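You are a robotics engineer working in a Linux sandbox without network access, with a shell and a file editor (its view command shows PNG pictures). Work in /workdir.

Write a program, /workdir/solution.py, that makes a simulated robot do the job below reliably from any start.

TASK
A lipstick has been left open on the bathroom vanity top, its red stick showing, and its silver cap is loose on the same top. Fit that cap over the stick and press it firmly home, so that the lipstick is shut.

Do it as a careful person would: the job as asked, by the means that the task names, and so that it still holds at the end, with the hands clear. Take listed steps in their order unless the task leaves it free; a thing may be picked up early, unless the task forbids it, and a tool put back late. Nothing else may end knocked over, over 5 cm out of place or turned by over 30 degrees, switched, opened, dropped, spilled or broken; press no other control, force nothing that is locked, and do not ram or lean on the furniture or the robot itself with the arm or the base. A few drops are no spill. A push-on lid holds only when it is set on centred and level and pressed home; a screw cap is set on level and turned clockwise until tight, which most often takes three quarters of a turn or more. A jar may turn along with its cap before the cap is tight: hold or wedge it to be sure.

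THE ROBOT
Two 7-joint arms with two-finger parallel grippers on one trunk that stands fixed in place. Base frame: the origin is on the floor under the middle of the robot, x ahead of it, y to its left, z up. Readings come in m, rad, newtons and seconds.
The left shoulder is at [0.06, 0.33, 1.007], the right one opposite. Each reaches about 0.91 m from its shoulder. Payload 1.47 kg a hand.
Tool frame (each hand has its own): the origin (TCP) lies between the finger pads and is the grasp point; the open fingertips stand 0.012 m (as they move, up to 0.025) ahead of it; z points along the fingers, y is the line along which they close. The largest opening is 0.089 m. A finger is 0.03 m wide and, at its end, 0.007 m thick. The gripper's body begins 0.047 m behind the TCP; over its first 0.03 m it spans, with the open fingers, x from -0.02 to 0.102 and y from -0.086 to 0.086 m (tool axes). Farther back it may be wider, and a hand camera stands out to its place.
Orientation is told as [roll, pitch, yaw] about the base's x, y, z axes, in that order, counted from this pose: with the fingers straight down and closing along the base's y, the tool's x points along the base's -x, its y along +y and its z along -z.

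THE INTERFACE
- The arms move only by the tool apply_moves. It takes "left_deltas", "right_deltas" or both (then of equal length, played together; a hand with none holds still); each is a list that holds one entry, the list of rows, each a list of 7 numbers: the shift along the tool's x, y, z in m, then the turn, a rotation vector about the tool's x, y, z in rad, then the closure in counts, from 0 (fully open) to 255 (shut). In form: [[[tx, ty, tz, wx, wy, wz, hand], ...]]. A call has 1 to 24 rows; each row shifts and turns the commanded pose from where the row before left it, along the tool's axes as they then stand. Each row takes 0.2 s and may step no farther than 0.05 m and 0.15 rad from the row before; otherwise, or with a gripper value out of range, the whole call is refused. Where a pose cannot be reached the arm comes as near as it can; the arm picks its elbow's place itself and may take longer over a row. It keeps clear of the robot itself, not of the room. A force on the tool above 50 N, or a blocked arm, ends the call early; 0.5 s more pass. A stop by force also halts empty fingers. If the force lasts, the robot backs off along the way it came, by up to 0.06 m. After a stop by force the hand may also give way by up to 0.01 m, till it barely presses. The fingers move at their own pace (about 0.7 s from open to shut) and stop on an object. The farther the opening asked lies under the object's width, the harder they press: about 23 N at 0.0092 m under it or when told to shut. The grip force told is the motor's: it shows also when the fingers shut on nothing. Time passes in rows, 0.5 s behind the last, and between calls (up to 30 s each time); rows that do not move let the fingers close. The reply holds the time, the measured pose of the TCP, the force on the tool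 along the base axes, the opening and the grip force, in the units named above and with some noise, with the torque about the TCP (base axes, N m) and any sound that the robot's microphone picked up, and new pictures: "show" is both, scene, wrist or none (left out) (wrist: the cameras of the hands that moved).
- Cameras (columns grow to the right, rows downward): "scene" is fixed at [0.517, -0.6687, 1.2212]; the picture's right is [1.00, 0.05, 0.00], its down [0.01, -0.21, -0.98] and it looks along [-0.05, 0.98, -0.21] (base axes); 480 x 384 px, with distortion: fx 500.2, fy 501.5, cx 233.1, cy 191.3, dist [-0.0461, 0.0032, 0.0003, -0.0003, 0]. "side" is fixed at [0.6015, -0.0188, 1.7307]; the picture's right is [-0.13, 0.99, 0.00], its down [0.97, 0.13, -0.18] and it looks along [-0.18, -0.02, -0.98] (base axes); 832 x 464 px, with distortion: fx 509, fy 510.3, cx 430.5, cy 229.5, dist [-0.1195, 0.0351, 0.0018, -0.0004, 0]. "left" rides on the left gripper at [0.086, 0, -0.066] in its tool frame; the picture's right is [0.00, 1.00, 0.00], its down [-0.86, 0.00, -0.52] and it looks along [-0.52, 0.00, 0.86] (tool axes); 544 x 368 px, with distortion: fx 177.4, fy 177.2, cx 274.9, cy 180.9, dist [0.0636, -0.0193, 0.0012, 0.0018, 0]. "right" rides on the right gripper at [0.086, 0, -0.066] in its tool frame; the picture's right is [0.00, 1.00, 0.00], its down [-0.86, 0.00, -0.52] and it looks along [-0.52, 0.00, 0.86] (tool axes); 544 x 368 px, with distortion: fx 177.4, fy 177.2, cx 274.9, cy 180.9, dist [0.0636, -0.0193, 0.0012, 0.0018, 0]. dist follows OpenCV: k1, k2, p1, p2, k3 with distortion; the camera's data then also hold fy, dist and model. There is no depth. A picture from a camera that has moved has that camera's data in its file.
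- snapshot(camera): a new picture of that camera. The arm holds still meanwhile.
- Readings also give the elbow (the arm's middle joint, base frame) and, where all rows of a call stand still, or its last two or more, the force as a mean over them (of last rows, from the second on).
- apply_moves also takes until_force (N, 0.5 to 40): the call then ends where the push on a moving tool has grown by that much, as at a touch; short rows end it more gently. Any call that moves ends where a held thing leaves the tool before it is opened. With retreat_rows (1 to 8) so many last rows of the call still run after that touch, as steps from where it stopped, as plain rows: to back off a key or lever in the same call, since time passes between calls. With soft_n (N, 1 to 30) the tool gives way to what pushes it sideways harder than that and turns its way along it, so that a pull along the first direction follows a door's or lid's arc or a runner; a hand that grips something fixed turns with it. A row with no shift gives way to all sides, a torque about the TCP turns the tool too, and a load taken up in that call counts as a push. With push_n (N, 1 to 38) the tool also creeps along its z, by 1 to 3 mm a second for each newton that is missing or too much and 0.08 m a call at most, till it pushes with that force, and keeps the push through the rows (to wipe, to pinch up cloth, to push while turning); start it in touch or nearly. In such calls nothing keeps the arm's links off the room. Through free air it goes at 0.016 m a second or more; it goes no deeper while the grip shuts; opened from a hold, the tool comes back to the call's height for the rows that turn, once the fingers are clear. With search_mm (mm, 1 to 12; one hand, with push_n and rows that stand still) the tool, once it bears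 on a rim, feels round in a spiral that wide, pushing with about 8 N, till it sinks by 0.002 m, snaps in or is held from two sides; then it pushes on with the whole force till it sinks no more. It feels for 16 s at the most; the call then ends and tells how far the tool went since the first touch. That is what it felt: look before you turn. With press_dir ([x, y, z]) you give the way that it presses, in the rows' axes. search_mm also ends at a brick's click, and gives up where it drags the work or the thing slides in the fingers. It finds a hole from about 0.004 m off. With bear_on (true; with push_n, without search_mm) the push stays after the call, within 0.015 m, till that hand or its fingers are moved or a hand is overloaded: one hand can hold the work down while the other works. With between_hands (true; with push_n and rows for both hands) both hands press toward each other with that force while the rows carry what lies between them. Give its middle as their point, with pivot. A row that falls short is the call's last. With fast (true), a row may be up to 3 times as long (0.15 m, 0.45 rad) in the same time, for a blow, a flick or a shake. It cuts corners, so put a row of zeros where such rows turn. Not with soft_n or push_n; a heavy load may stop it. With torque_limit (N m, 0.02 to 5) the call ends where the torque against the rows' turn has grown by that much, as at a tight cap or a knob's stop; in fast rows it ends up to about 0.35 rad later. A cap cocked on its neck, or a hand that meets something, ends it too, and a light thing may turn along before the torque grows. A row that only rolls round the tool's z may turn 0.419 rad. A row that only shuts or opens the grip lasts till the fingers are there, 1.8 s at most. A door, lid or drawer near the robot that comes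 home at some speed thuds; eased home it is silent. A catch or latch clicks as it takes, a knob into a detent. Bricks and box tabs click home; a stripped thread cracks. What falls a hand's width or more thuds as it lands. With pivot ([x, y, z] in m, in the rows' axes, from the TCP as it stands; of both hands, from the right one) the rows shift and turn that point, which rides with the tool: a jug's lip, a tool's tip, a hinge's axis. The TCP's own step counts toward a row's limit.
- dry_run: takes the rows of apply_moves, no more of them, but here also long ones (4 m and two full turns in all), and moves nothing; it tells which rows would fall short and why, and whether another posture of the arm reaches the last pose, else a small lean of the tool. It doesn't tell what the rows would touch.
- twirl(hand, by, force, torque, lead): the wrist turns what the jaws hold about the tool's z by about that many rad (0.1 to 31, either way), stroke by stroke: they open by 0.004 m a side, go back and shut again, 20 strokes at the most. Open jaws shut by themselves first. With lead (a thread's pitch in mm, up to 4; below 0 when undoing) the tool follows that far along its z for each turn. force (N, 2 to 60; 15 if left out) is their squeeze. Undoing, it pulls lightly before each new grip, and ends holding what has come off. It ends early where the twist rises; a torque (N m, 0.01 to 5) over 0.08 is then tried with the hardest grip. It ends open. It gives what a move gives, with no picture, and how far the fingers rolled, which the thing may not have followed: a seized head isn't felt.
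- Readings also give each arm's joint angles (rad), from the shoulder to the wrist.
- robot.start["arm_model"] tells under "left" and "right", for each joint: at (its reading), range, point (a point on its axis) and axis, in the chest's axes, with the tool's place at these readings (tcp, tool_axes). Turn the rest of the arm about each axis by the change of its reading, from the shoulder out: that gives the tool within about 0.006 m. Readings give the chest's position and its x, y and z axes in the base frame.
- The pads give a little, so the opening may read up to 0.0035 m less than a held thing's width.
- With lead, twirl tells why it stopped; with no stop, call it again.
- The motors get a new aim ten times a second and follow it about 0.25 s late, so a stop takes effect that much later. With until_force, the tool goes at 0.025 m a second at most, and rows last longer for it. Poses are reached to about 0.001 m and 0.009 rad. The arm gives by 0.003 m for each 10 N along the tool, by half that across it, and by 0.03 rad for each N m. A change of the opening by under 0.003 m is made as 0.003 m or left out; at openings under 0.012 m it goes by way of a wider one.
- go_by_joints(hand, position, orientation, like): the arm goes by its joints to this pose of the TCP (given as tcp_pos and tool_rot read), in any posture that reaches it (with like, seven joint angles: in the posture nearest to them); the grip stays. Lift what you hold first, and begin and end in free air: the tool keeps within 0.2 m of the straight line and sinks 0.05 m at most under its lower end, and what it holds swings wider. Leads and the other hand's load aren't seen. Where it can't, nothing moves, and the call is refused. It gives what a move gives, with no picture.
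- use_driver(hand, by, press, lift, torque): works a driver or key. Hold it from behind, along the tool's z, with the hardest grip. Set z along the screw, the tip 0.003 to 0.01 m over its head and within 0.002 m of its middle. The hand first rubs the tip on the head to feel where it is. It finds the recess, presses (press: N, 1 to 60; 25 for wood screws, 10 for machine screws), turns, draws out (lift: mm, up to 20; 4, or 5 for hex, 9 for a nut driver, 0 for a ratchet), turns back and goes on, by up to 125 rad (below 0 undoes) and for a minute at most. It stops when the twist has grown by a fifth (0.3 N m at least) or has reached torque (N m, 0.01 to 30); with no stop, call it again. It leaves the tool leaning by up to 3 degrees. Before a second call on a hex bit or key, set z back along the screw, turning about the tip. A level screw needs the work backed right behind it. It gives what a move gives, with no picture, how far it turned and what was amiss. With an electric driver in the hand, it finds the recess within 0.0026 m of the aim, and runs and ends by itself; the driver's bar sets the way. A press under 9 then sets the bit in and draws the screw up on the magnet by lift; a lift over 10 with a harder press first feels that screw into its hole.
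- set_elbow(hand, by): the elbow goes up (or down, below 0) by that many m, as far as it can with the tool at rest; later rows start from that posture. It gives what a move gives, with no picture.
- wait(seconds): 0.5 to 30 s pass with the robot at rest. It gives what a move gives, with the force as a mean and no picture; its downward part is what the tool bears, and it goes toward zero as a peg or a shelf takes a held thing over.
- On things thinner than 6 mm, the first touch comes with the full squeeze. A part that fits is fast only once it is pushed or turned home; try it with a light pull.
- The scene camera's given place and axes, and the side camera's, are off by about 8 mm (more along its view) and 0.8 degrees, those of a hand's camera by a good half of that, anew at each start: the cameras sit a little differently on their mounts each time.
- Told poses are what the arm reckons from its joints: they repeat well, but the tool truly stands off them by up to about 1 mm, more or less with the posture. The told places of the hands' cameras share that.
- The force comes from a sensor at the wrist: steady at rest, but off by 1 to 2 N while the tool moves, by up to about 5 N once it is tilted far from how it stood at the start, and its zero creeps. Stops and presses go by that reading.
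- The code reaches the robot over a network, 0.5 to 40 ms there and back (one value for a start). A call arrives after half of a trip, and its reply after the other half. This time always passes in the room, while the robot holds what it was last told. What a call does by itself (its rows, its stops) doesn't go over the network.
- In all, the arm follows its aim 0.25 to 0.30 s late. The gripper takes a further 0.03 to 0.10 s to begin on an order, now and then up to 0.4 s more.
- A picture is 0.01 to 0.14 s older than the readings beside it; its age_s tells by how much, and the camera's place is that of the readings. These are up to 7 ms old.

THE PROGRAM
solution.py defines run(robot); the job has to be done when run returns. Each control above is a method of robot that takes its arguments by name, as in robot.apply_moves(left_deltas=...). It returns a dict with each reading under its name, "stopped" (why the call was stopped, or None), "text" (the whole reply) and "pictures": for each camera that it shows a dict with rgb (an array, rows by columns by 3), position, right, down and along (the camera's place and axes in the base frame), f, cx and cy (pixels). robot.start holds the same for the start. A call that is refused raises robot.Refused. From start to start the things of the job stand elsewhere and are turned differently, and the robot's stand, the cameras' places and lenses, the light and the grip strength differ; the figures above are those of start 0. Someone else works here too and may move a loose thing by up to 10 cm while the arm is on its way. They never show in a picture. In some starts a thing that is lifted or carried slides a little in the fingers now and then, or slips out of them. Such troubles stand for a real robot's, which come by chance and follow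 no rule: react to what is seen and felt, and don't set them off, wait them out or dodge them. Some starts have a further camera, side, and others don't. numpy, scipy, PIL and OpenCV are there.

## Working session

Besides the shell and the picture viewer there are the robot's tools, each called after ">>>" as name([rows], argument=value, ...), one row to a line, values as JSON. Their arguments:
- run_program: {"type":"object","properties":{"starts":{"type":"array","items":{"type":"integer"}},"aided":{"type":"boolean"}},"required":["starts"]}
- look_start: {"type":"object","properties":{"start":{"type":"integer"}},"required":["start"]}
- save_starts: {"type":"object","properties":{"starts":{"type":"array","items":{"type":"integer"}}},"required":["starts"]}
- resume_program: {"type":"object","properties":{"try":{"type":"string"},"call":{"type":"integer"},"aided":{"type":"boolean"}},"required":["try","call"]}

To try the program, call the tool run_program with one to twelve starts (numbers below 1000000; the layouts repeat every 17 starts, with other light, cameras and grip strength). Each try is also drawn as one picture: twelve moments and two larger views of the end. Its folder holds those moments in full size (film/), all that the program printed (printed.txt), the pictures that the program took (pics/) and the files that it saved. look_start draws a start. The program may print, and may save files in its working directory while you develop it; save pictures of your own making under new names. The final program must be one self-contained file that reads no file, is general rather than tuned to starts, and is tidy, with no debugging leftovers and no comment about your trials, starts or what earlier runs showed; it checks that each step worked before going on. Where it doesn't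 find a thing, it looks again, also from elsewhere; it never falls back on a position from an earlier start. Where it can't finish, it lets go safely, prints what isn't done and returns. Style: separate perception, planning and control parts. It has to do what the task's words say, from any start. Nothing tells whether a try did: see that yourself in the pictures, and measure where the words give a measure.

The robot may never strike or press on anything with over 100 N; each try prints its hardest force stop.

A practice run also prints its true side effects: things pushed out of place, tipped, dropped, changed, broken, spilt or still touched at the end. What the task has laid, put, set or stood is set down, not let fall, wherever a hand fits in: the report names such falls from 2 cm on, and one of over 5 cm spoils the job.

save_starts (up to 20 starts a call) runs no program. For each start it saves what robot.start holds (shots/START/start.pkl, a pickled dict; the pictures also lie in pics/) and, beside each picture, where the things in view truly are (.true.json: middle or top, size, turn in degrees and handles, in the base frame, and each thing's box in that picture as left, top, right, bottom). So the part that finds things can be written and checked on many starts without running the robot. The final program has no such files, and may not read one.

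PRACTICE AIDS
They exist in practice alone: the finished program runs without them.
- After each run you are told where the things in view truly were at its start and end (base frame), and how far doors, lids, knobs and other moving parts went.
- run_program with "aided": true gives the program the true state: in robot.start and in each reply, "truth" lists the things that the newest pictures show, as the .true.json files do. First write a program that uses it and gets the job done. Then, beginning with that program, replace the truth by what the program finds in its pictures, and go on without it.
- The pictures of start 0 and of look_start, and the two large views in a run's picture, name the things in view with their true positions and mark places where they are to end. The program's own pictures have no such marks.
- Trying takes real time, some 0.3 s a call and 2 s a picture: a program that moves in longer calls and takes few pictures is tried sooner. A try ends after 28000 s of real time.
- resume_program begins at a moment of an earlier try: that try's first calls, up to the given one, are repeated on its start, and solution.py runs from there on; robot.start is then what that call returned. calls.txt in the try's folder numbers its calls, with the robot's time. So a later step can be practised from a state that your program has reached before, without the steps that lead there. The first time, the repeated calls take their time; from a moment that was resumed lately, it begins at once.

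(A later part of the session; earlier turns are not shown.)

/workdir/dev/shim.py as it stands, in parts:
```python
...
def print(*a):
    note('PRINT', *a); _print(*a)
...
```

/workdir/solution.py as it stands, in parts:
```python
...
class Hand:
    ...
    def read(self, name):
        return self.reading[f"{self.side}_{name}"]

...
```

>>> run_program(starts=[300011,300028,300100,300101,300102,300103,300104,300105,300106,300107,300108,300109])

```text
start 300011: the program ran to its end; ended at 187 s after 115 calls; force stops 0; side effects: none; picture: runs/028_start300011/film.png
truly, at the start (base frame, m): lipstick middle [0.698, 0.138, 0.893], turned -117.0 degrees; lipstick cap middle [0.53, 0.01, 0.883], turned -90.0 degrees; vanity light switch middle [0.656, 0.333, 1.196], turned to -0.0 degrees (shut 0.0, open 44.0); exhaust fan switch middle [0.704, 0.333, 1.196], turned to -0.0 degrees (shut 0.0, open 44.0)
truly, at the end (base frame, m): lipstick middle [0.698, 0.138, 0.893], turned -118.0 degrees; left tip-out tray middle [0.423, -0.173, 0.717], turned to -0.0 degrees (shut 0.0, open 40.0); vanity light switch middle [0.656, 0.333, 1.196], turned to -0.0 degrees (shut 0.0, open 44.0); lipstick cap middle [0.698, 0.138, 0.91], turned -90.0 degrees; exhaust fan switch middle [0.704, 0.333, 1.196], turned to -0.0 degrees (shut 0.0, open 44.0)
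truly, parts that move: vanity light switch turns from 0 (shut) to 44 (open) degrees: -0 at the start, -0 to -0 on the way, -0 at the end; exhaust fan switch turns from 0 (shut) to 44 (open) degrees: -0 at the start, -0 to -0 on the way, -0 at the end; left tip-out tray turns from 0 (shut) to 40 (open) degrees: -0 at the start, -0 to -0 on the way, -0 at the end; hand soap bottle pump slides from 0 (shut) to 8 (open) mm: -0 at the start, -0 to -0 on the way, -0 at the end; left vanity drawer slides from 0 (shut) to 328 (open) mm: 0 at the start, 0 to 0 on the way, 0 at the end; basin stopper slides from 0 (shut) to 15 (open) mm: 0 at the start, 0 to 0 on the way, 0 at the end
Done: the cap is on the lipstick and pressed home.

start 300028: the program ran to its end; ended at 241 s after 145 calls; force stops 0; side effects: none; picture: runs/028_start300028/film.png
truly, at the start (base frame, m): lipstick middle [0.698, 0.138, 0.893], turned -117.0 degrees; vanity light switch middle [0.656, 0.333, 1.196], turned to -0.0 degrees (shut 0.0, open 44.0); lipstick cap middle [0.53, 0.01, 0.883], turned -90.0 degrees; exhaust fan switch middle [0.704, 0.333, 1.196], turned to -0.0 degrees (shut 0.0, open 44.0); left tip-out tray middle [0.423, -0.173, 0.717], turned to -0.0 degrees (shut 0.0, open 40.0); left vanity drawer middle [0.576, 0.196, 0.706], slid to 0.0 (shut 0.0, open 0.328)
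truly, at the end (base frame, m): lipstick middle [0.697, 0.137, 0.893], turned -117.0 degrees; left tip-out tray middle [0.423, -0.173, 0.717], turned to -0.0 degrees (shut 0.0, open 40.0); vanity light switch middle [0.656, 0.333, 1.196], turned to -0.0 degrees (shut 0.0, open 44.0); lipstick cap middle [0.697, 0.137, 0.91], turned -84.0 degrees; exhaust fan switch middle [0.704, 0.333, 1.196], turned to -0.0 degrees (shut 0.0, open 44.0)
truly, parts that move: vanity light switch turns from 0 (shut) to 44 (open) degrees: -0 at the start, -0 to -0 on the way, -0 at the end; exhaust fan switch turns from 0 (shut) to 44 (open) degrees: -0 at the start, -0 to -0 on the way, -0 at the end; left tip-out tray turns from 0 (shut) to 40 (open) degrees: -0 at the start, -0 to -0 on the way, -0 at the end; left vanity drawer slides from 0 (shut) to 328 (open) mm: 0 at the start, 0 to 0 on the way, 0 at the end; basin stopper slides from 0 (shut) to 15 (open) mm: 0 at the start, 0 to 0 on the way, 0 at the end
Setback: a move was stopped (stopped in row 3 (right hand): the held thing left the tool; the commanded pose is now the measured one).
Done: the cap is on the lipstick and pressed home.

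start 300100: the program ran to its end; ended at 181 s after 116 calls; force stops 0; side effects: none; picture: runs/028_start300100/film.png
truly, at the start (base frame, m): lipstick middle [0.668, 0.068, 0.893], turned -93.0 degrees; vanity light switch middle [0.706, 0.233, 1.196], turned to -0.0 degrees (shut 0.0, open 44.0); exhaust fan switch middle [0.754, 0.233, 1.196], turned to -0.0 degrees (shut 0.0, open 44.0); lipstick cap middle [0.58, -0.09, 0.883], turned -90.0 degrees
truly, at the end (base frame, m): lipstick middle [0.668, 0.068, 0.893], turned -93.0 degrees; lipstick cap middle [0.668, 0.068, 0.91], turned -80.0 degrees; left tip-out tray middle [0.473, -0.273, 0.717], turned to -0.0 degrees (shut 0.0, open 40.0); vanity light switch middle [0.706, 0.233, 1.196], turned to -0.0 degrees (shut 0.0, open 44.0)
truly, parts that move: vanity light switch turns from 0 (shut) to 44 (open) degrees: -0 at the start, -0 to -0 on the way, -0 at the end; exhaust fan switch turns from 0 (shut) to 44 (open) degrees: -0 at the start, -0 to -0 on the way, -0 at the end; left tip-out tray turns from 0 (shut) to 40 (open) degrees: -0 at the start, -0 to -0 on the way, -0 at the end; left vanity drawer slides from 0 (shut) to 328 (open) mm: 0 at the start, 0 to 0 on the way, 0 at the end; basin stopper slides from 0 (shut) to 15 (open) mm: 0 at the start, 0 to 0 on the way, 0 at the end
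Done: the cap is on the lipstick and pressed home.

start 300101: the program ran to its end; ended at 178 s after 116 calls; force stops 0; side effects: none; picture: runs/028_start300101/film.png
truly, at the start (base frame, m): lipstick middle [0.668, 0.058, 0.893], turned -74.0 degrees; lipstick cap middle [0.58, -0.09, 0.883], turned -90.0 degrees; exhaust fan switch middle [0.754, 0.233, 1.196], turned to -0.0 degrees (shut 0.0, open 44.0)
truly, at the end (base frame, m): lipstick middle [0.668, 0.057, 0.893], turned -73.0 degrees; lipstick cap middle [0.668, 0.057, 0.91], turned -82.0 degrees; left tip-out tray middle [0.473, -0.273, 0.717], turned to -0.0 degrees (shut 0.0, open 40.0)
truly, parts that move: exhaust fan switch turns from 0 (shut) to 44 (open) degrees: -0 at the start, -0 to -0 on the way, -0 at the end; left tip-out tray turns from 0 (shut) to 40 (open) degrees: -0 at the start, -0 to -0 on the way, -0 at the end; left vanity drawer slides from 0 (shut) to 328 (open) mm: 0 at the start, 0 to 0 on the way, 0 at the end; hand soap bottle pump slides from 0 (shut) to 8 (open) mm: -0 at the start, -0 to -0 on the way, -0 at the end; basin stopper slides from 0 (shut) to 15 (open) mm: 0 at the start, 0 to 0 on the way, 0 at the end
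Done: the cap is on the lipstick and pressed home.

start 300102: the program ran to its end; ended at 165 s after 111 calls; force stops 0; side effects: none; picture: runs/028_start300102/film.png
truly, at the start (base frame, m): lipstick middle [0.643, 0.064, 0.893], turned -170.0 degrees; lipstick cap middle [0.58, -0.04, 0.883], turned -90.0 degrees; vanity light switch middle [0.706, 0.283, 1.196], turned to -0.0 degrees (shut 0.0, open 44.0); exhaust fan switch middle [0.754, 0.283, 1.196], turned to -0.0 degrees (shut 0.0, open 44.0)
truly, at the end (base frame, m): lipstick middle [0.643, 0.063, 0.893], turned -171.0 degrees; lipstick cap middle [0.643, 0.063, 0.91], turned -86.0 degrees; left tip-out tray middle [0.473, -0.223, 0.717], turned to -0.0 degrees (shut 0.0, open 40.0); vanity light switch middle [0.706, 0.283, 1.196], turned to -0.0 degrees (shut 0.0, open 44.0)
truly, parts that move: vanity light switch turns from 0 (shut) to 44 (open) degrees: -0 at the start, -0 to -0 on the way, -0 at the end; exhaust fan switch turns from 0 (shut) to 44 (open) degrees: -0 at the start, -0 to -0 on the way, -0 at the end; left tip-out tray turns from 0 (shut) to 40 (open) degrees: -0 at the start, -0 to -0 on the way, -0 at the end; hand soap bottle pump slides from 0 (shut) to 8 (open) mm: -0 at the start, -0 to -0 on the way, -0 at the end; left vanity drawer slides from 0 (shut) to 328 (open) mm: 0 at the start, 0 to 0 on the way, 0 at the end; basin stopper slides from 0 (shut) to 15 (open) mm: 0 at the start, 0 to 0 on the way, 0 at the end
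Done: the cap is on the lipstick and pressed home.

start 300103: the program ran to its end; ended at 432 s after 223 calls; force stops 0; side effects: none; picture: runs/028_start300103/film.png
truly, at the start (base frame, m): lipstick middle [0.735, -0.018, 0.893], turned -86.0 degrees; vanity light switch middle [0.706, 0.283, 1.196], turned to -0.0 degrees (shut 0.0, open 44.0); exhaust fan switch middle [0.754, 0.283, 1.196], turned to -0.0 degrees (shut 0.0, open 44.0); lipstick cap middle [0.58, -0.04, 0.883], turned -90.0 degrees
truly, at the end (base frame, m): lipstick middle [0.733, -0.019, 0.893], turned -86.0 degrees; lipstick cap middle [0.733, -0.019, 0.91], turned -30.0 degrees; left tip-out tray middle [0.473, -0.223, 0.717], turned to -0.0 degrees (shut 0.0, open 40.0); vanity light switch middle [0.706, 0.283, 1.196], turned to -0.0 degrees (shut 0.0, open 44.0)
truly, parts that move: vanity light switch turns from 0 (shut) to 44 (open) degrees: -0 at the start, -0 to -0 on the way, -0 at the end; exhaust fan switch turns from 0 (shut) to 44 (open) degrees: -0 at the start, -0 to -0 on the way, -0 at the end; left tip-out tray turns from 0 (shut) to 40 (open) degrees: -0 at the start, -0 to -0 on the way, -0 at the end; hand soap bottle pump slides from 0 (shut) to 8 (open) mm: -0 at the start, -0 to -0 on the way, -0 at the end; left vanity drawer slides from 0 (shut) to 328 (open) mm: 0 at the start, 0 to 0 on the way, 0 at the end; basin stopper slides from 0 (shut) to 15 (open) mm: 0 at the start, 0 to 0 on the way, 0 at the end; faucet lever turns from 0 (shut) to 25 (open) degrees: -0 at the start, -0 to -0 on the way, -0 at the end; faucet temperature collar turns from -45 (shut) to 45 (open) degrees: 0 at the start, 0 to 0 on the way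, 0 at the end
Setback: a move was stopped (stopped in row 3 (right hand): the held thing left the tool; the commanded pose is now the measured one).
Done: the cap is on the lipstick and pressed home.

start 300104: the program ran to its end; ended at 177 s after 111 calls; force stops 0; side effects: none; picture: runs/028_start300104/film.png
truly, at the start (base frame, m): lipstick middle [0.734, 0.032, 0.893], turned 173.0 degrees; lipstick cap middle [0.58, -0.09, 0.883], turned -90.0 degrees; vanity light switch middle [0.706, 0.233, 1.196], turned to -0.0 degrees (shut 0.0, open 44.0); exhaust fan switch middle [0.754, 0.233, 1.196], turned to -0.0 degrees (shut 0.0, open 44.0); left tip-out tray middle [0.473, -0.273, 0.717], turned to -0.0 degrees (shut 0.0, open 40.0)
truly, at the end (base frame, m): lipstick middle [0.734, 0.031, 0.893], turned 173.0 degrees; lipstick cap middle [0.734, 0.031, 0.91], turned -86.0 degrees; left tip-out tray middle [0.473, -0.273, 0.717], turned to -0.0 degrees (shut 0.0, open 40.0); vanity light switch middle [0.706, 0.233, 1.196], turned to -0.0 degrees (shut 0.0, open 44.0)
truly, parts that move: vanity light switch turns from 0 (shut) to 44 (open) degrees: -0 at the start, -0 to -0 on the way, -0 at the end; exhaust fan switch turns from 0 (shut) to 44 (open) degrees: -0 at the start, -0 to -0 on the way, -0 at the end; left tip-out tray turns from 0 (shut) to 40 (open) degrees: -0 at the start, -0 to -0 on the way, -0 at the end; hand soap bottle pump slides from 0 (shut) to 8 (open) mm: -0 at the start, -0 to -0 on the way, -0 at the end; left vanity drawer slides from 0 (shut) to 328 (open) mm: 0 at the start, 0 to 0 on the way, 0 at the end; basin stopper slides from 0 (shut) to 15 (open) mm: 0 at the start, 0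 to 0 on the way, 0 at the end
Done: the cap is on the lipstick and pressed home.

start 300105: the program ran to its end; ended at 163 s after 111 calls; force stops 0; side effects: none; picture: runs/028_start300105/film.png
truly, at the start (base frame, m): lipstick middle [0.572, 0.002, 0.893], turned 14.0 degrees; vanity light switch middle [0.706, 0.233, 1.196], turned to -0.0 degrees (shut 0.0, open 44.0); lipstick cap middle [0.58, -0.09, 0.883], turned -90.0 degrees; exhaust fan switch middle [0.754, 0.233, 1.196], turned to -0.0 degrees (shut 0.0, open 44.0)
truly, at the end (base frame, m): lipstick middle [0.571, 0.001, 0.893], turned 14.0 degrees; lipstick cap middle [0.571, 0.001, 0.91], turned -81.0 degrees; left tip-out tray middle [0.473, -0.273, 0.717], turned to -0.0 degrees (shut 0.0, open 40.0); vanity light switch middle [0.706, 0.233, 1.196], turned to -0.0 degrees (shut 0.0, open 44.0)
truly, parts that move: vanity light switch turns from 0 (shut) to 44 (open) degrees: -0 at the start, -0 to -0 on the way, -0 at the end; exhaust fan switch turns from 0 (shut) to 44 (open) degrees: -0 at the start, -0 to -0 on the way, -0 at the end; left tip-out tray turns from 0 (shut) to 40 (open) degrees: -0 at the start, -0 to -0 on the way, -0 at the end; left vanity drawer slides from 0 (shut) to 328 (open) mm: 0 at the start, 0 to 0 on the way, 0 at the end; hand soap bottle pump slides from 0 (shut) to 8 (open) mm: -0 at the start, -0 to -0 on the way, -0 at the end; basin stopper slides from 0 (shut) to 15 (open) mm: 0 at the start, 0 to 0 on the way, 0 at the end
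Done: the cap is on the lipstick and pressed home.

start 300106: the program ran to its end; ended at 170 s after 114 calls; force stops 0; side effects: none; picture: runs/028_start300106/film.png
truly, at the start (base frame, m): lipstick middle [0.613, 0.077, 0.893], turned 136.0 degrees; lipstick cap middle [0.58, -0.04, 0.883], turned -90.0 degrees; vanity light switch middle [0.706, 0.283, 1.196], turned to -0.0 degrees (shut 0.0, open 44.0); left tip-out tray middle [0.473, -0.223, 0.717], turned to -0.0 degrees (shut 0.0, open 40.0)
truly, at the end (base frame, m): lipstick middle [0.613, 0.075, 0.893], turned 135.0 degrees; lipstick cap middle [0.613, 0.075, 0.91], turned -83.0 degrees; left tip-out tray middle [0.473, -0.223, 0.717], turned to -0.0 degrees (shut 0.0, open 40.0); vanity light switch middle [0.706, 0.283, 1.196], turned to -0.0 degrees (shut 0.0, open 44.0)
truly, parts that move: vanity light switch turns from 0 (shut) to 44 (open) degrees: -0 at the start, -0 to -0 on the way, -0 at the end; left tip-out tray turns from 0 (shut) to 40 (open) degrees: -0 at the start, -0 to -0 on the way, -0 at the end; hand soap bottle pump slides from 0 (shut) to 8 (open) mm: -0 at the start, -0 to -0 on the way, -0 at the end; left vanity drawer slides from 0 (shut) to 328 (open) mm: 0 at the start, 0 to 0 on the way, 0 at the end; basin stopper slides from 0 (shut) to 15 (open) mm: 0 at the start, 0 to 0 on the way, 0 at the end
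Done: the cap is on the lipstick and pressed home.

start 300107: the program ran to its end; ended at 159 s after 110 calls; force stops 0; side effects: none; picture: runs/028_start300107/film.png
truly, at the start (base frame, m): lipstick middle [0.554, 0.026, 0.893], turned -27.0 degrees; lipstick cap middle [0.58, -0.04, 0.883], turned -90.0 degrees; vanity light switch middle [0.706, 0.283, 1.196], turned to -0.0 degrees (shut 0.0, open 44.0); exhaust fan switch middle [0.754, 0.283, 1.196], turned to -0.0 degrees (shut 0.0, open 44.0); left tip-out tray middle [0.473, -0.223, 0.717], turned to -0.0 degrees (shut 0.0, open 40.0)
truly, at the end (base frame, m): lipstick middle [0.554, 0.026, 0.893], turned -27.0 degrees; lipstick cap middle [0.554, 0.026, 0.91], turned -103.0 degrees; left tip-out tray middle [0.473, -0.223, 0.717], turned to -0.0 degrees (shut 0.0, open 40.0)
truly, parts that move: vanity light switch turns from 0 (shut) to 44 (open) degrees: -0 at the start, -0 to -0 on the way, -0 at the end; exhaust fan switch turns from 0 (shut) to 44 (open) degrees: -0 at the start, -0 to -0 on the way, -0 at the end; left tip-out tray turns from 0 (shut) to 40 (open) degrees: -0 at the start, -0 to -0 on the way, -0 at the end; left vanity drawer slides from 0 (shut) to 328 (open) mm: 0 at the start, 0 to 0 on the way, 0 at the end; hand soap bottle pump slides from 0 (shut) to 8 (open) mm: -0 at the start, -0 to -0 on the way, -0 at the end; basin stopper slides from 0 (shut) to 15 (open) mm: 0 at the start, 0 to 0 on the way, 0 at the end
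Done: the cap is on the lipstick and pressed home.

start 300108: the program ran to its end; ended at 187 s after 121 calls; force stops 0; side effects: none; picture: runs/028_start300108/film.png
truly, at the start (base frame, m): lipstick middle [0.729, 0.04, 0.893], turned -179.0 degrees; vanity light switch middle [0.706, 0.283, 1.196], turned to -0.0 degrees (shut 0.0, open 44.0); exhaust fan switch middle [0.754, 0.283, 1.196], turned to -0.0 degrees (shut 0.0, open 44.0); lipstick cap middle [0.58, -0.04, 0.883], turned -90.0 degrees
truly, at the end (base frame, m): lipstick middle [0.729, 0.039, 0.893], turned -180.0 degrees; left tip-out tray middle [0.473, -0.223, 0.717], turned to -0.0 degrees (shut 0.0, open 40.0); lipstick cap middle [0.729, 0.039, 0.91], turned -97.0 degrees; vanity light switch middle [0.706, 0.283, 1.196], turned to -0.0 degrees (shut 0.0, open 44.0)
truly, parts that move: vanity light switch turns from 0 (shut) to 44 (open) degrees: -0 at the start, -0 to -0 on the way, -0 at the end; exhaust fan switch turns from 0 (shut) to 44 (open) degrees: -0 at the start, -0 to -0 on the way, -0 at the end; left tip-out tray turns from 0 (shut) to 40 (open) degrees: -0 at the start, -0 to -0 on the way, -0 at the end; hand soap bottle pump slides from 0 (shut) to 8 (open) mm: -0 at the start, -0 to -0 on the way, -0 at the end; left vanity drawer slides from 0 (shut) to 328 (open) mm: 0 at the start, 0 to 0 on the way, 0 at the end; basin stopper slides from 0 (shut) to 15 (open) mm: 0 at the start, 0 to 0 on the way, 0 at the end
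Done: the cap is on the lipstick and pressed home.

start 300109: the program ran to its end; ended at 175 s after 115 calls; force stops 0; side effects: none; picture: runs/028_start300109/film.png
truly, at the start (base frame, m): lipstick middle [0.671, 0.048, 0.893], turned 61.0 degrees; lipstick cap middle [0.53, 0.01, 0.883], turned -90.0 degrees; vanity light switch middle [0.656, 0.333, 1.196], turned to -0.0 degrees (shut 0.0, open 44.0); exhaust fan switch middle [0.704, 0.333, 1.196], turned to -0.0 degrees (shut 0.0, open 44.0); left tip-out tray middle [0.423, -0.173, 0.717], turned to -0.0 degrees (shut 0.0, open 40.0)
truly, at the end (base frame, m): lipstick middle [0.671, 0.048, 0.893], turned 60.0 degrees; lipstick cap middle [0.671, 0.048, 0.91], turned -96.0 degrees; left tip-out tray middle [0.423, -0.173, 0.717], turned to -0.0 degrees (shut 0.0, open 40.0); vanity light switch middle [0.656, 0.333, 1.196], turned to -0.0 degrees (shut 0.0, open 44.0); exhaust fan switch middle [0.704, 0.333, 1.196], turned to -0.0 degrees (shut 0.0, open 44.0)
truly, parts that move: vanity light switch turns from 0 (shut) to 44 (open) degrees: -0 at the start, -0 to -0 on the way, -0 at the end; exhaust fan switch turns from 0 (shut) to 44 (open) degrees: -0 at the start, -0 to -0 on the way, -0 at the end; left tip-out tray turns from 0 (shut) to 40 (open) degrees: -0 at the start, -0 to -0 on the way, -0 at the end; left vanity drawer slides from 0 (shut) to 328 (open) mm: 0 at the start, 0 to 0 on the way, 0 at the end; basin stopper slides from 0 (shut) to 15 (open) mm: 0 at the start, 0 to 0 on the way, 0 at the end
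Done: the cap is on the lipstick and pressed home.
```

```bash
cd /workdir/dev; cp /workdir/solution.py final_v2.py; cp -r src src_v2; python - <<'EOF'
import glob,re,collections
S=collections.defaultdict(list)
for f in sorted(glob.glob('../runs/01[5-9]*/notes.txt')+glob.glob('../runs/02*/notes.txt')):
    L=open(f).read().split('\n')
    if any('Done:' in l for l in L):
        i=max(j for j,l in enumerate(L) if l.startswith('  pic'))
        tail=[l for l in L[i:] if l.startswith('= fit_shifted')]
        capfit=[float(re.search(r' s(-?[\d.]+) w',l)[1]) for l in tail if float(re.search(r'T\[\s*\S+\s+\S+\s+(\S+?)\s*\]',l)[1])>875]
        S[f.split('/')[2][:3]].append(capfit[-1] if capfit else None)
for k,v in S.items(): print(k,v)
EOF
```

```text
015 [0.71, 0.45, 0.56, 0.8, 0.74, 0.42, 0.51, 0.53, 0.88, 0.43, 0.82, 0.55]
016 [0.8, 0.66, 0.53, 0.47, 0.24, 0.65, 0.62, 0.56, 0.73]
017 [0.97, 0.97, 0.98, 0.98, 0.97, 0.94, 0.96, 0.94, 0.95]
018 [0.96, 0.96, 0.98, 0.98, 0.96, 0.96, 0.94, 0.96]
019 [0.96, 0.95, 0.96]
022 [0.96, 0.96, 0.95]
026 [0.96]
027 [0.95, 0.95, 0.98, 0.98, 0.96]
```

View /workdir/runs/028_start300103/film.png

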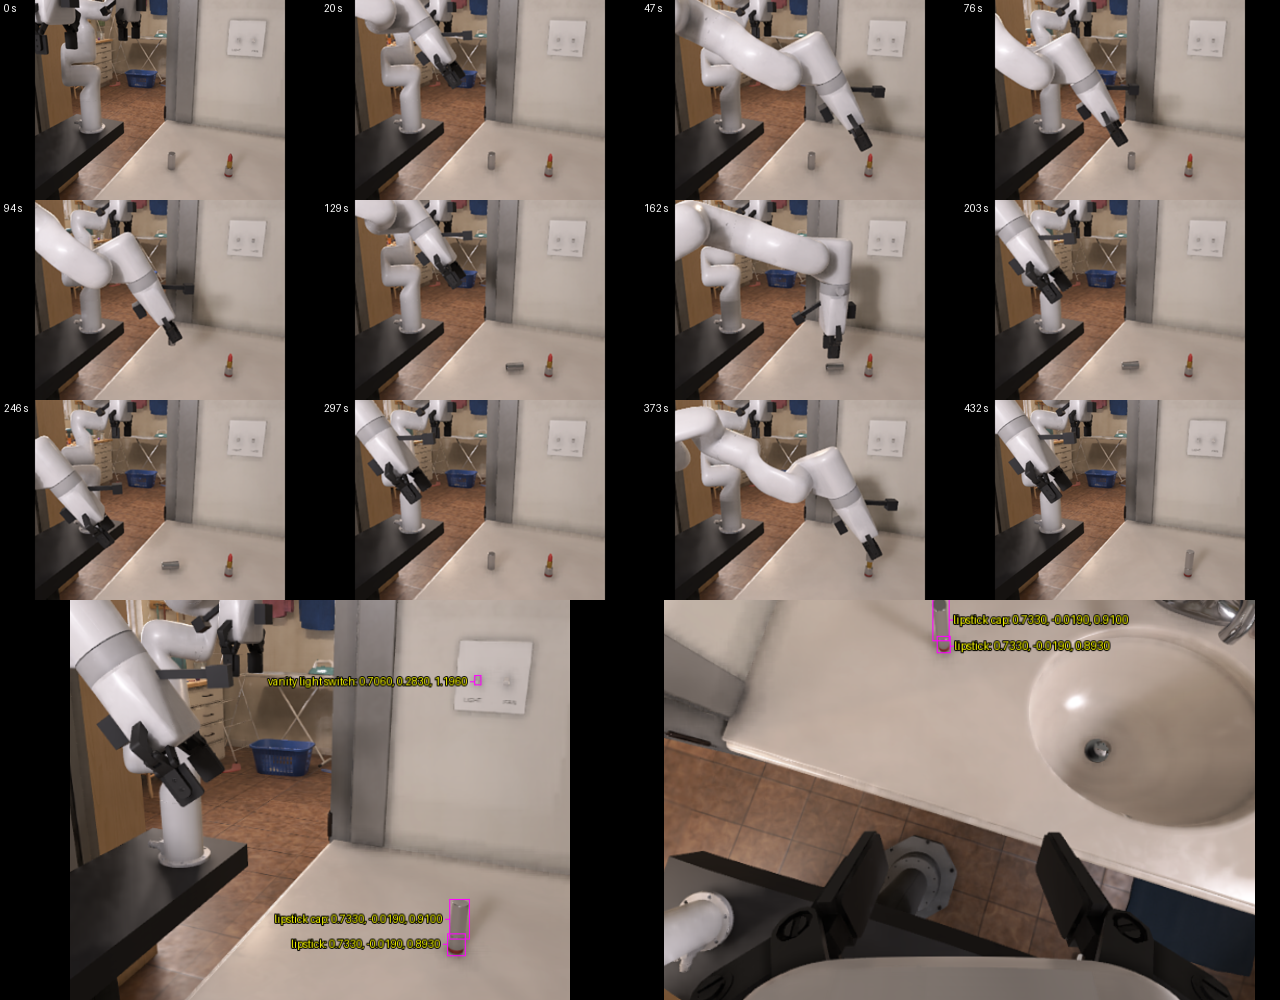

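>>> run_program(starts=[300110,300111,300112,300114,300115,300116])

```text
start 300110: the program ran to its end; ended at 183 s after 117 calls; force stops 0; side effects: none; picture: runs/029_start300110/film.png
truly, at the start (base frame, m): lipstick middle [0.698, 0.043, 0.893], turned -65.0 degrees; lipstick cap middle [0.58, -0.04, 0.883], turned -90.0 degrees; vanity light switch middle [0.706, 0.283, 1.196], turned to -0.0 degrees (shut 0.0, open 44.0); exhaust fan switch middle [0.754, 0.283, 1.196], turned to -0.0 degrees (shut 0.0, open 44.0); left tip-out tray middle [0.473, -0.223, 0.717], turned to -0.0 degrees (shut 0.0, open 40.0)
truly, at the end (base frame, m): lipstick middle [0.697, 0.042, 0.893], turned -65.0 degrees; lipstick cap middle [0.697, 0.042, 0.91], turned -89.0 degrees; left tip-out tray middle [0.473, -0.223, 0.717], turned to -0.0 degrees (shut 0.0, open 40.0); vanity light switch middle [0.706, 0.283, 1.196], turned to -0.0 degrees (shut 0.0, open 44.0)
truly, parts that move: vanity light switch turns from 0 (shut) to 44 (open) degrees: -0 at the start, -0 to -0 on the way, -0 at the end; exhaust fan switch turns from 0 (shut) to 44 (open) degrees: -0 at the start, -0 to -0 on the way, -0 at the end; left tip-out tray turns from 0 (shut) to 40 (open) degrees: -0 at the start, -0 to -0 on the way, -0 at the end; hand soap bottle pump slides from 0 (shut) to 8 (open) mm: -0 at the start, -0 to -0 on the way, -0 at the end; left vanity drawer slides from 0 (shut) to 328 (open) mm: 0 at the start, 0 to 0 on the way, 0 at the end; basin stopper slides from 0 (shut) to 15 (open) mm: 0 at the start, 0 to 0 on the way, 0 at the end
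Done: the cap is on the lipstick and pressed home.

start 300111: the program ran to its end; ended at 171 s after 116 calls; force stops 0; side effects: none; picture: runs/029_start300111/film.png
truly, at the start (base frame, m): lipstick middle [0.637, 0.057, 0.893], turned 101.0 degrees; lipstick cap middle [0.58, -0.04, 0.883], turned -90.0 degrees; vanity light switch middle [0.706, 0.283, 1.196], turned to -0.0 degrees (shut 0.0, open 44.0); exhaust fan switch middle [0.754, 0.283, 1.196], turned to -0.0 degrees (shut 0.0, open 44.0); left tip-out tray middle [0.473, -0.222, 0.717], turned to -0.0 degrees (shut 0.0, open 40.0)
truly, at the end (base frame, m): lipstick middle [0.636, 0.057, 0.893], turned 101.0 degrees; lipstick cap middle [0.636, 0.057, 0.91], turned -86.0 degrees; left tip-out tray middle [0.473, -0.222, 0.717], turned to -0.0 degrees (shut 0.0, open 40.0); vanity light switch middle [0.706, 0.283, 1.196], turned to -0.0 degrees (shut 0.0, open 44.0)
truly, parts that move: vanity light switch turns from 0 (shut) to 44 (open) degrees: -0 at the start, -0 to -0 on the way, -0 at the end; exhaust fan switch turns from 0 (shut) to 44 (open) degrees: -0 at the start, -0 to -0 on the way, -0 at the end; left tip-out tray turns from 0 (shut) to 40 (open) degrees: -0 at the start, -0 to -0 on the way, -0 at the end; hand soap bottle pump slides from 0 (shut) to 8 (open) mm: -0 at the start, -0 to -0 on the way, -0 at the end; left vanity drawer slides from 0 (shut) to 328 (open) mm: 0 at the start, 0 to 0 on the way, 0 at the end; basin stopper slides from 0 (shut) to 15 (open) mm: 0 at the start, 0 to 0 on the way, 0 at the end
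Done: the cap is on the lipstick and pressed home.

start 300112: the program ran to its end; ended at 741 s after 377 calls; force stops 0; side effects: none; picture: runs/029_start300112/film.png
truly, at the start (base frame, m): lipstick middle [0.533, 0.053, 0.893], turned 17.0 degrees; lipstick cap middle [0.58, 0.01, 0.883], turned -90.0 degrees
truly, at the end (base frame, m): lipstick middle [0.534, 0.052, 0.893], turned 18.0 degrees; lipstick cap middle [0.534, 0.052, 0.91], turned -147.0 degrees; left tip-out tray middle [0.473, -0.173, 0.717], turned to -0.0 degrees (shut 0.0, open 40.0)
truly, parts that move: left tip-out tray turns from 0 (shut) to 40 (open) degrees: -0 at the start, -0 to -0 on the way, -0 at the end; hand soap bottle pump slides from 0 (shut) to 8 (open) mm: -0 at the start, -0 to -0 on the way, -0 at the end; left vanity drawer slides from 0 (shut) to 328 (open) mm: 0 at the start, 0 to 0 on the way, 0 at the end; basin stopper slides from 0 (shut) to 15 (open) mm: 0 at the start, 0 to 0 on the way, 0 at the end
Setback: a move was stopped (stopped in row 5 (right hand): the held thing left the tool; the commanded pose is now the measured one).
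Setback: a move was stopped (stopped in row 2 (right hand): the held thing left the tool; the commanded pose is now the measured one).
Setback: a move was stopped (stopped in row 2 (right hand): the held thing left the tool; the commanded pose is now the measured one).
Done: the cap is on the lipstick and pressed home.

start 300114: the program ran to its end; ended at 238 s after 147 calls; force stops 0; side effects: none; picture: runs/029_start300114/film.png
truly, at the start (base frame, m): lipstick middle [0.69, 0.064, 0.893], turned -111.0 degrees; lipstick cap middle [0.58, -0.04, 0.883], turned -90.0 degrees; vanity light switch middle [0.706, 0.283, 1.196], turned to -0.0 degrees (shut 0.0, open 44.0); exhaust fan switch middle [0.754, 0.283, 1.196], turned to -0.0 degrees (shut 0.0, open 44.0)
truly, at the end (base frame, m): lipstick middle [0.69, 0.064, 0.893], turned -111.0 degrees; lipstick cap middle [0.69, 0.064, 0.91], turned -79.0 degrees; left tip-out tray middle [0.473, -0.223, 0.717], turned to -0.0 degrees (shut 0.0, open 40.0); vanity light switch middle [0.706, 0.283, 1.196], turned to -0.0 degrees (shut 0.0, open 44.0)
truly, parts that move: vanity light switch turns from 0 (shut) to 44 (open) degrees: -0 at the start, -0 to -0 on the way, -0 at the end; exhaust fan switch turns from 0 (shut) to 44 (open) degrees: -0 at the start, -0 to -0 on the way, -0 at the end; left tip-out tray turns from 0 (shut) to 40 (open) degrees: -0 at the start, -0 to -0 on the way, -0 at the end; left vanity drawer slides from 0 (shut) to 328 (open) mm: 0 at the start, 0 to 0 on the way, 0 at the end; basin stopper slides from 0 (shut) to 15 (open) mm: 0 at the start, 0 to 0 on the way, 0 at the end
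Setback: a move was stopped (stopped in row 3 (right hand): the held thing left the tool; the commanded pose is now the measured one).
Done: the cap is on the lipstick and pressed home.

start 300115: the program ran to its end; ended at 166 s after 108 calls; force stops 0; side effects: none; picture: runs/029_start300115/film.png
truly, at the start (base frame, m): lipstick middle [0.561, 0.149, 0.893], turned 120.0 degrees; lipstick cap middle [0.58, 0.01, 0.883], turned -90.0 degrees
truly, at the end (base frame, m): lipstick middle [0.561, 0.148, 0.893], turned 119.0 degrees; lipstick cap middle [0.561, 0.148, 0.91], turned -82.0 degrees; left tip-out tray middle [0.473, -0.173, 0.717], turned to -0.0 degrees (shut 0.0, open 40.0)
truly, parts that move: left tip-out tray turns from 0 (shut) to 40 (open) degrees: -0 at the start, -0 to -0 on the way, -0 at the end; hand soap bottle pump slides from 0 (shut) to 8 (open) mm: -0 at the start, -0 to -0 on the way, -0 at the end; left vanity drawer slides from 0 (shut) to 328 (open) mm: 0 at the start, 0 to 0 on the way, 0 at the end; basin stopper slides from 0 (shut) to 15 (open) mm: 0 at the start, 0 to 0 on the way, 0 at the end
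Done: the cap is on the lipstick and pressed home.

start 300116: the program ran to its end; ended at 160 s after 111 calls; force stops 0; side effects: none; picture: runs/029_start300116/film.png
truly, at the start (base frame, m): lipstick middle [0.561, 0.021, 0.893], turned 146.0 degrees; lipstick cap middle [0.58, -0.04, 0.883], turned -90.0 degrees
truly, at the end (base frame, m): lipstick middle [0.56, 0.02, 0.893], turned 147.0 degrees; lipstick cap middle [0.56, 0.02, 0.91], turned -123.0 degrees; left tip-out tray middle [0.473, -0.223, 0.717], turned to -0.0 degrees (shut 0.0, open 40.0)
truly, parts that move: left tip-out tray turns from 0 (shut) to 40 (open) degrees: -0 at the start, -0 to -0 on the way, -0 at the end; hand soap bottle pump slides from 0 (shut) to 8 (open) mm: -0 at the start, -0 to -0 on the way, -0 at the end; left vanity drawer slides from 0 (shut) to 328 (open) mm: 0 at the start, 0 to 0 on the way, 0 at the end; basin stopper slides from 0 (shut) to 15 (open) mm: 0 at the start, 0 to 0 on the way, 0 at the end
Done: the cap is on the lipstick and pressed home.
```

```bash
cd /workdir; md5sum solution.py dev/final_v2.py; grep -c -i "shim\|pickle\|truth\|open(" solution.py
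```

```text
6928839794284c9ee9f59e1d5c164ed5  solution.py
6928839794284c9ee9f59e1d5c164ed5  dev/final_v2.py
0
```

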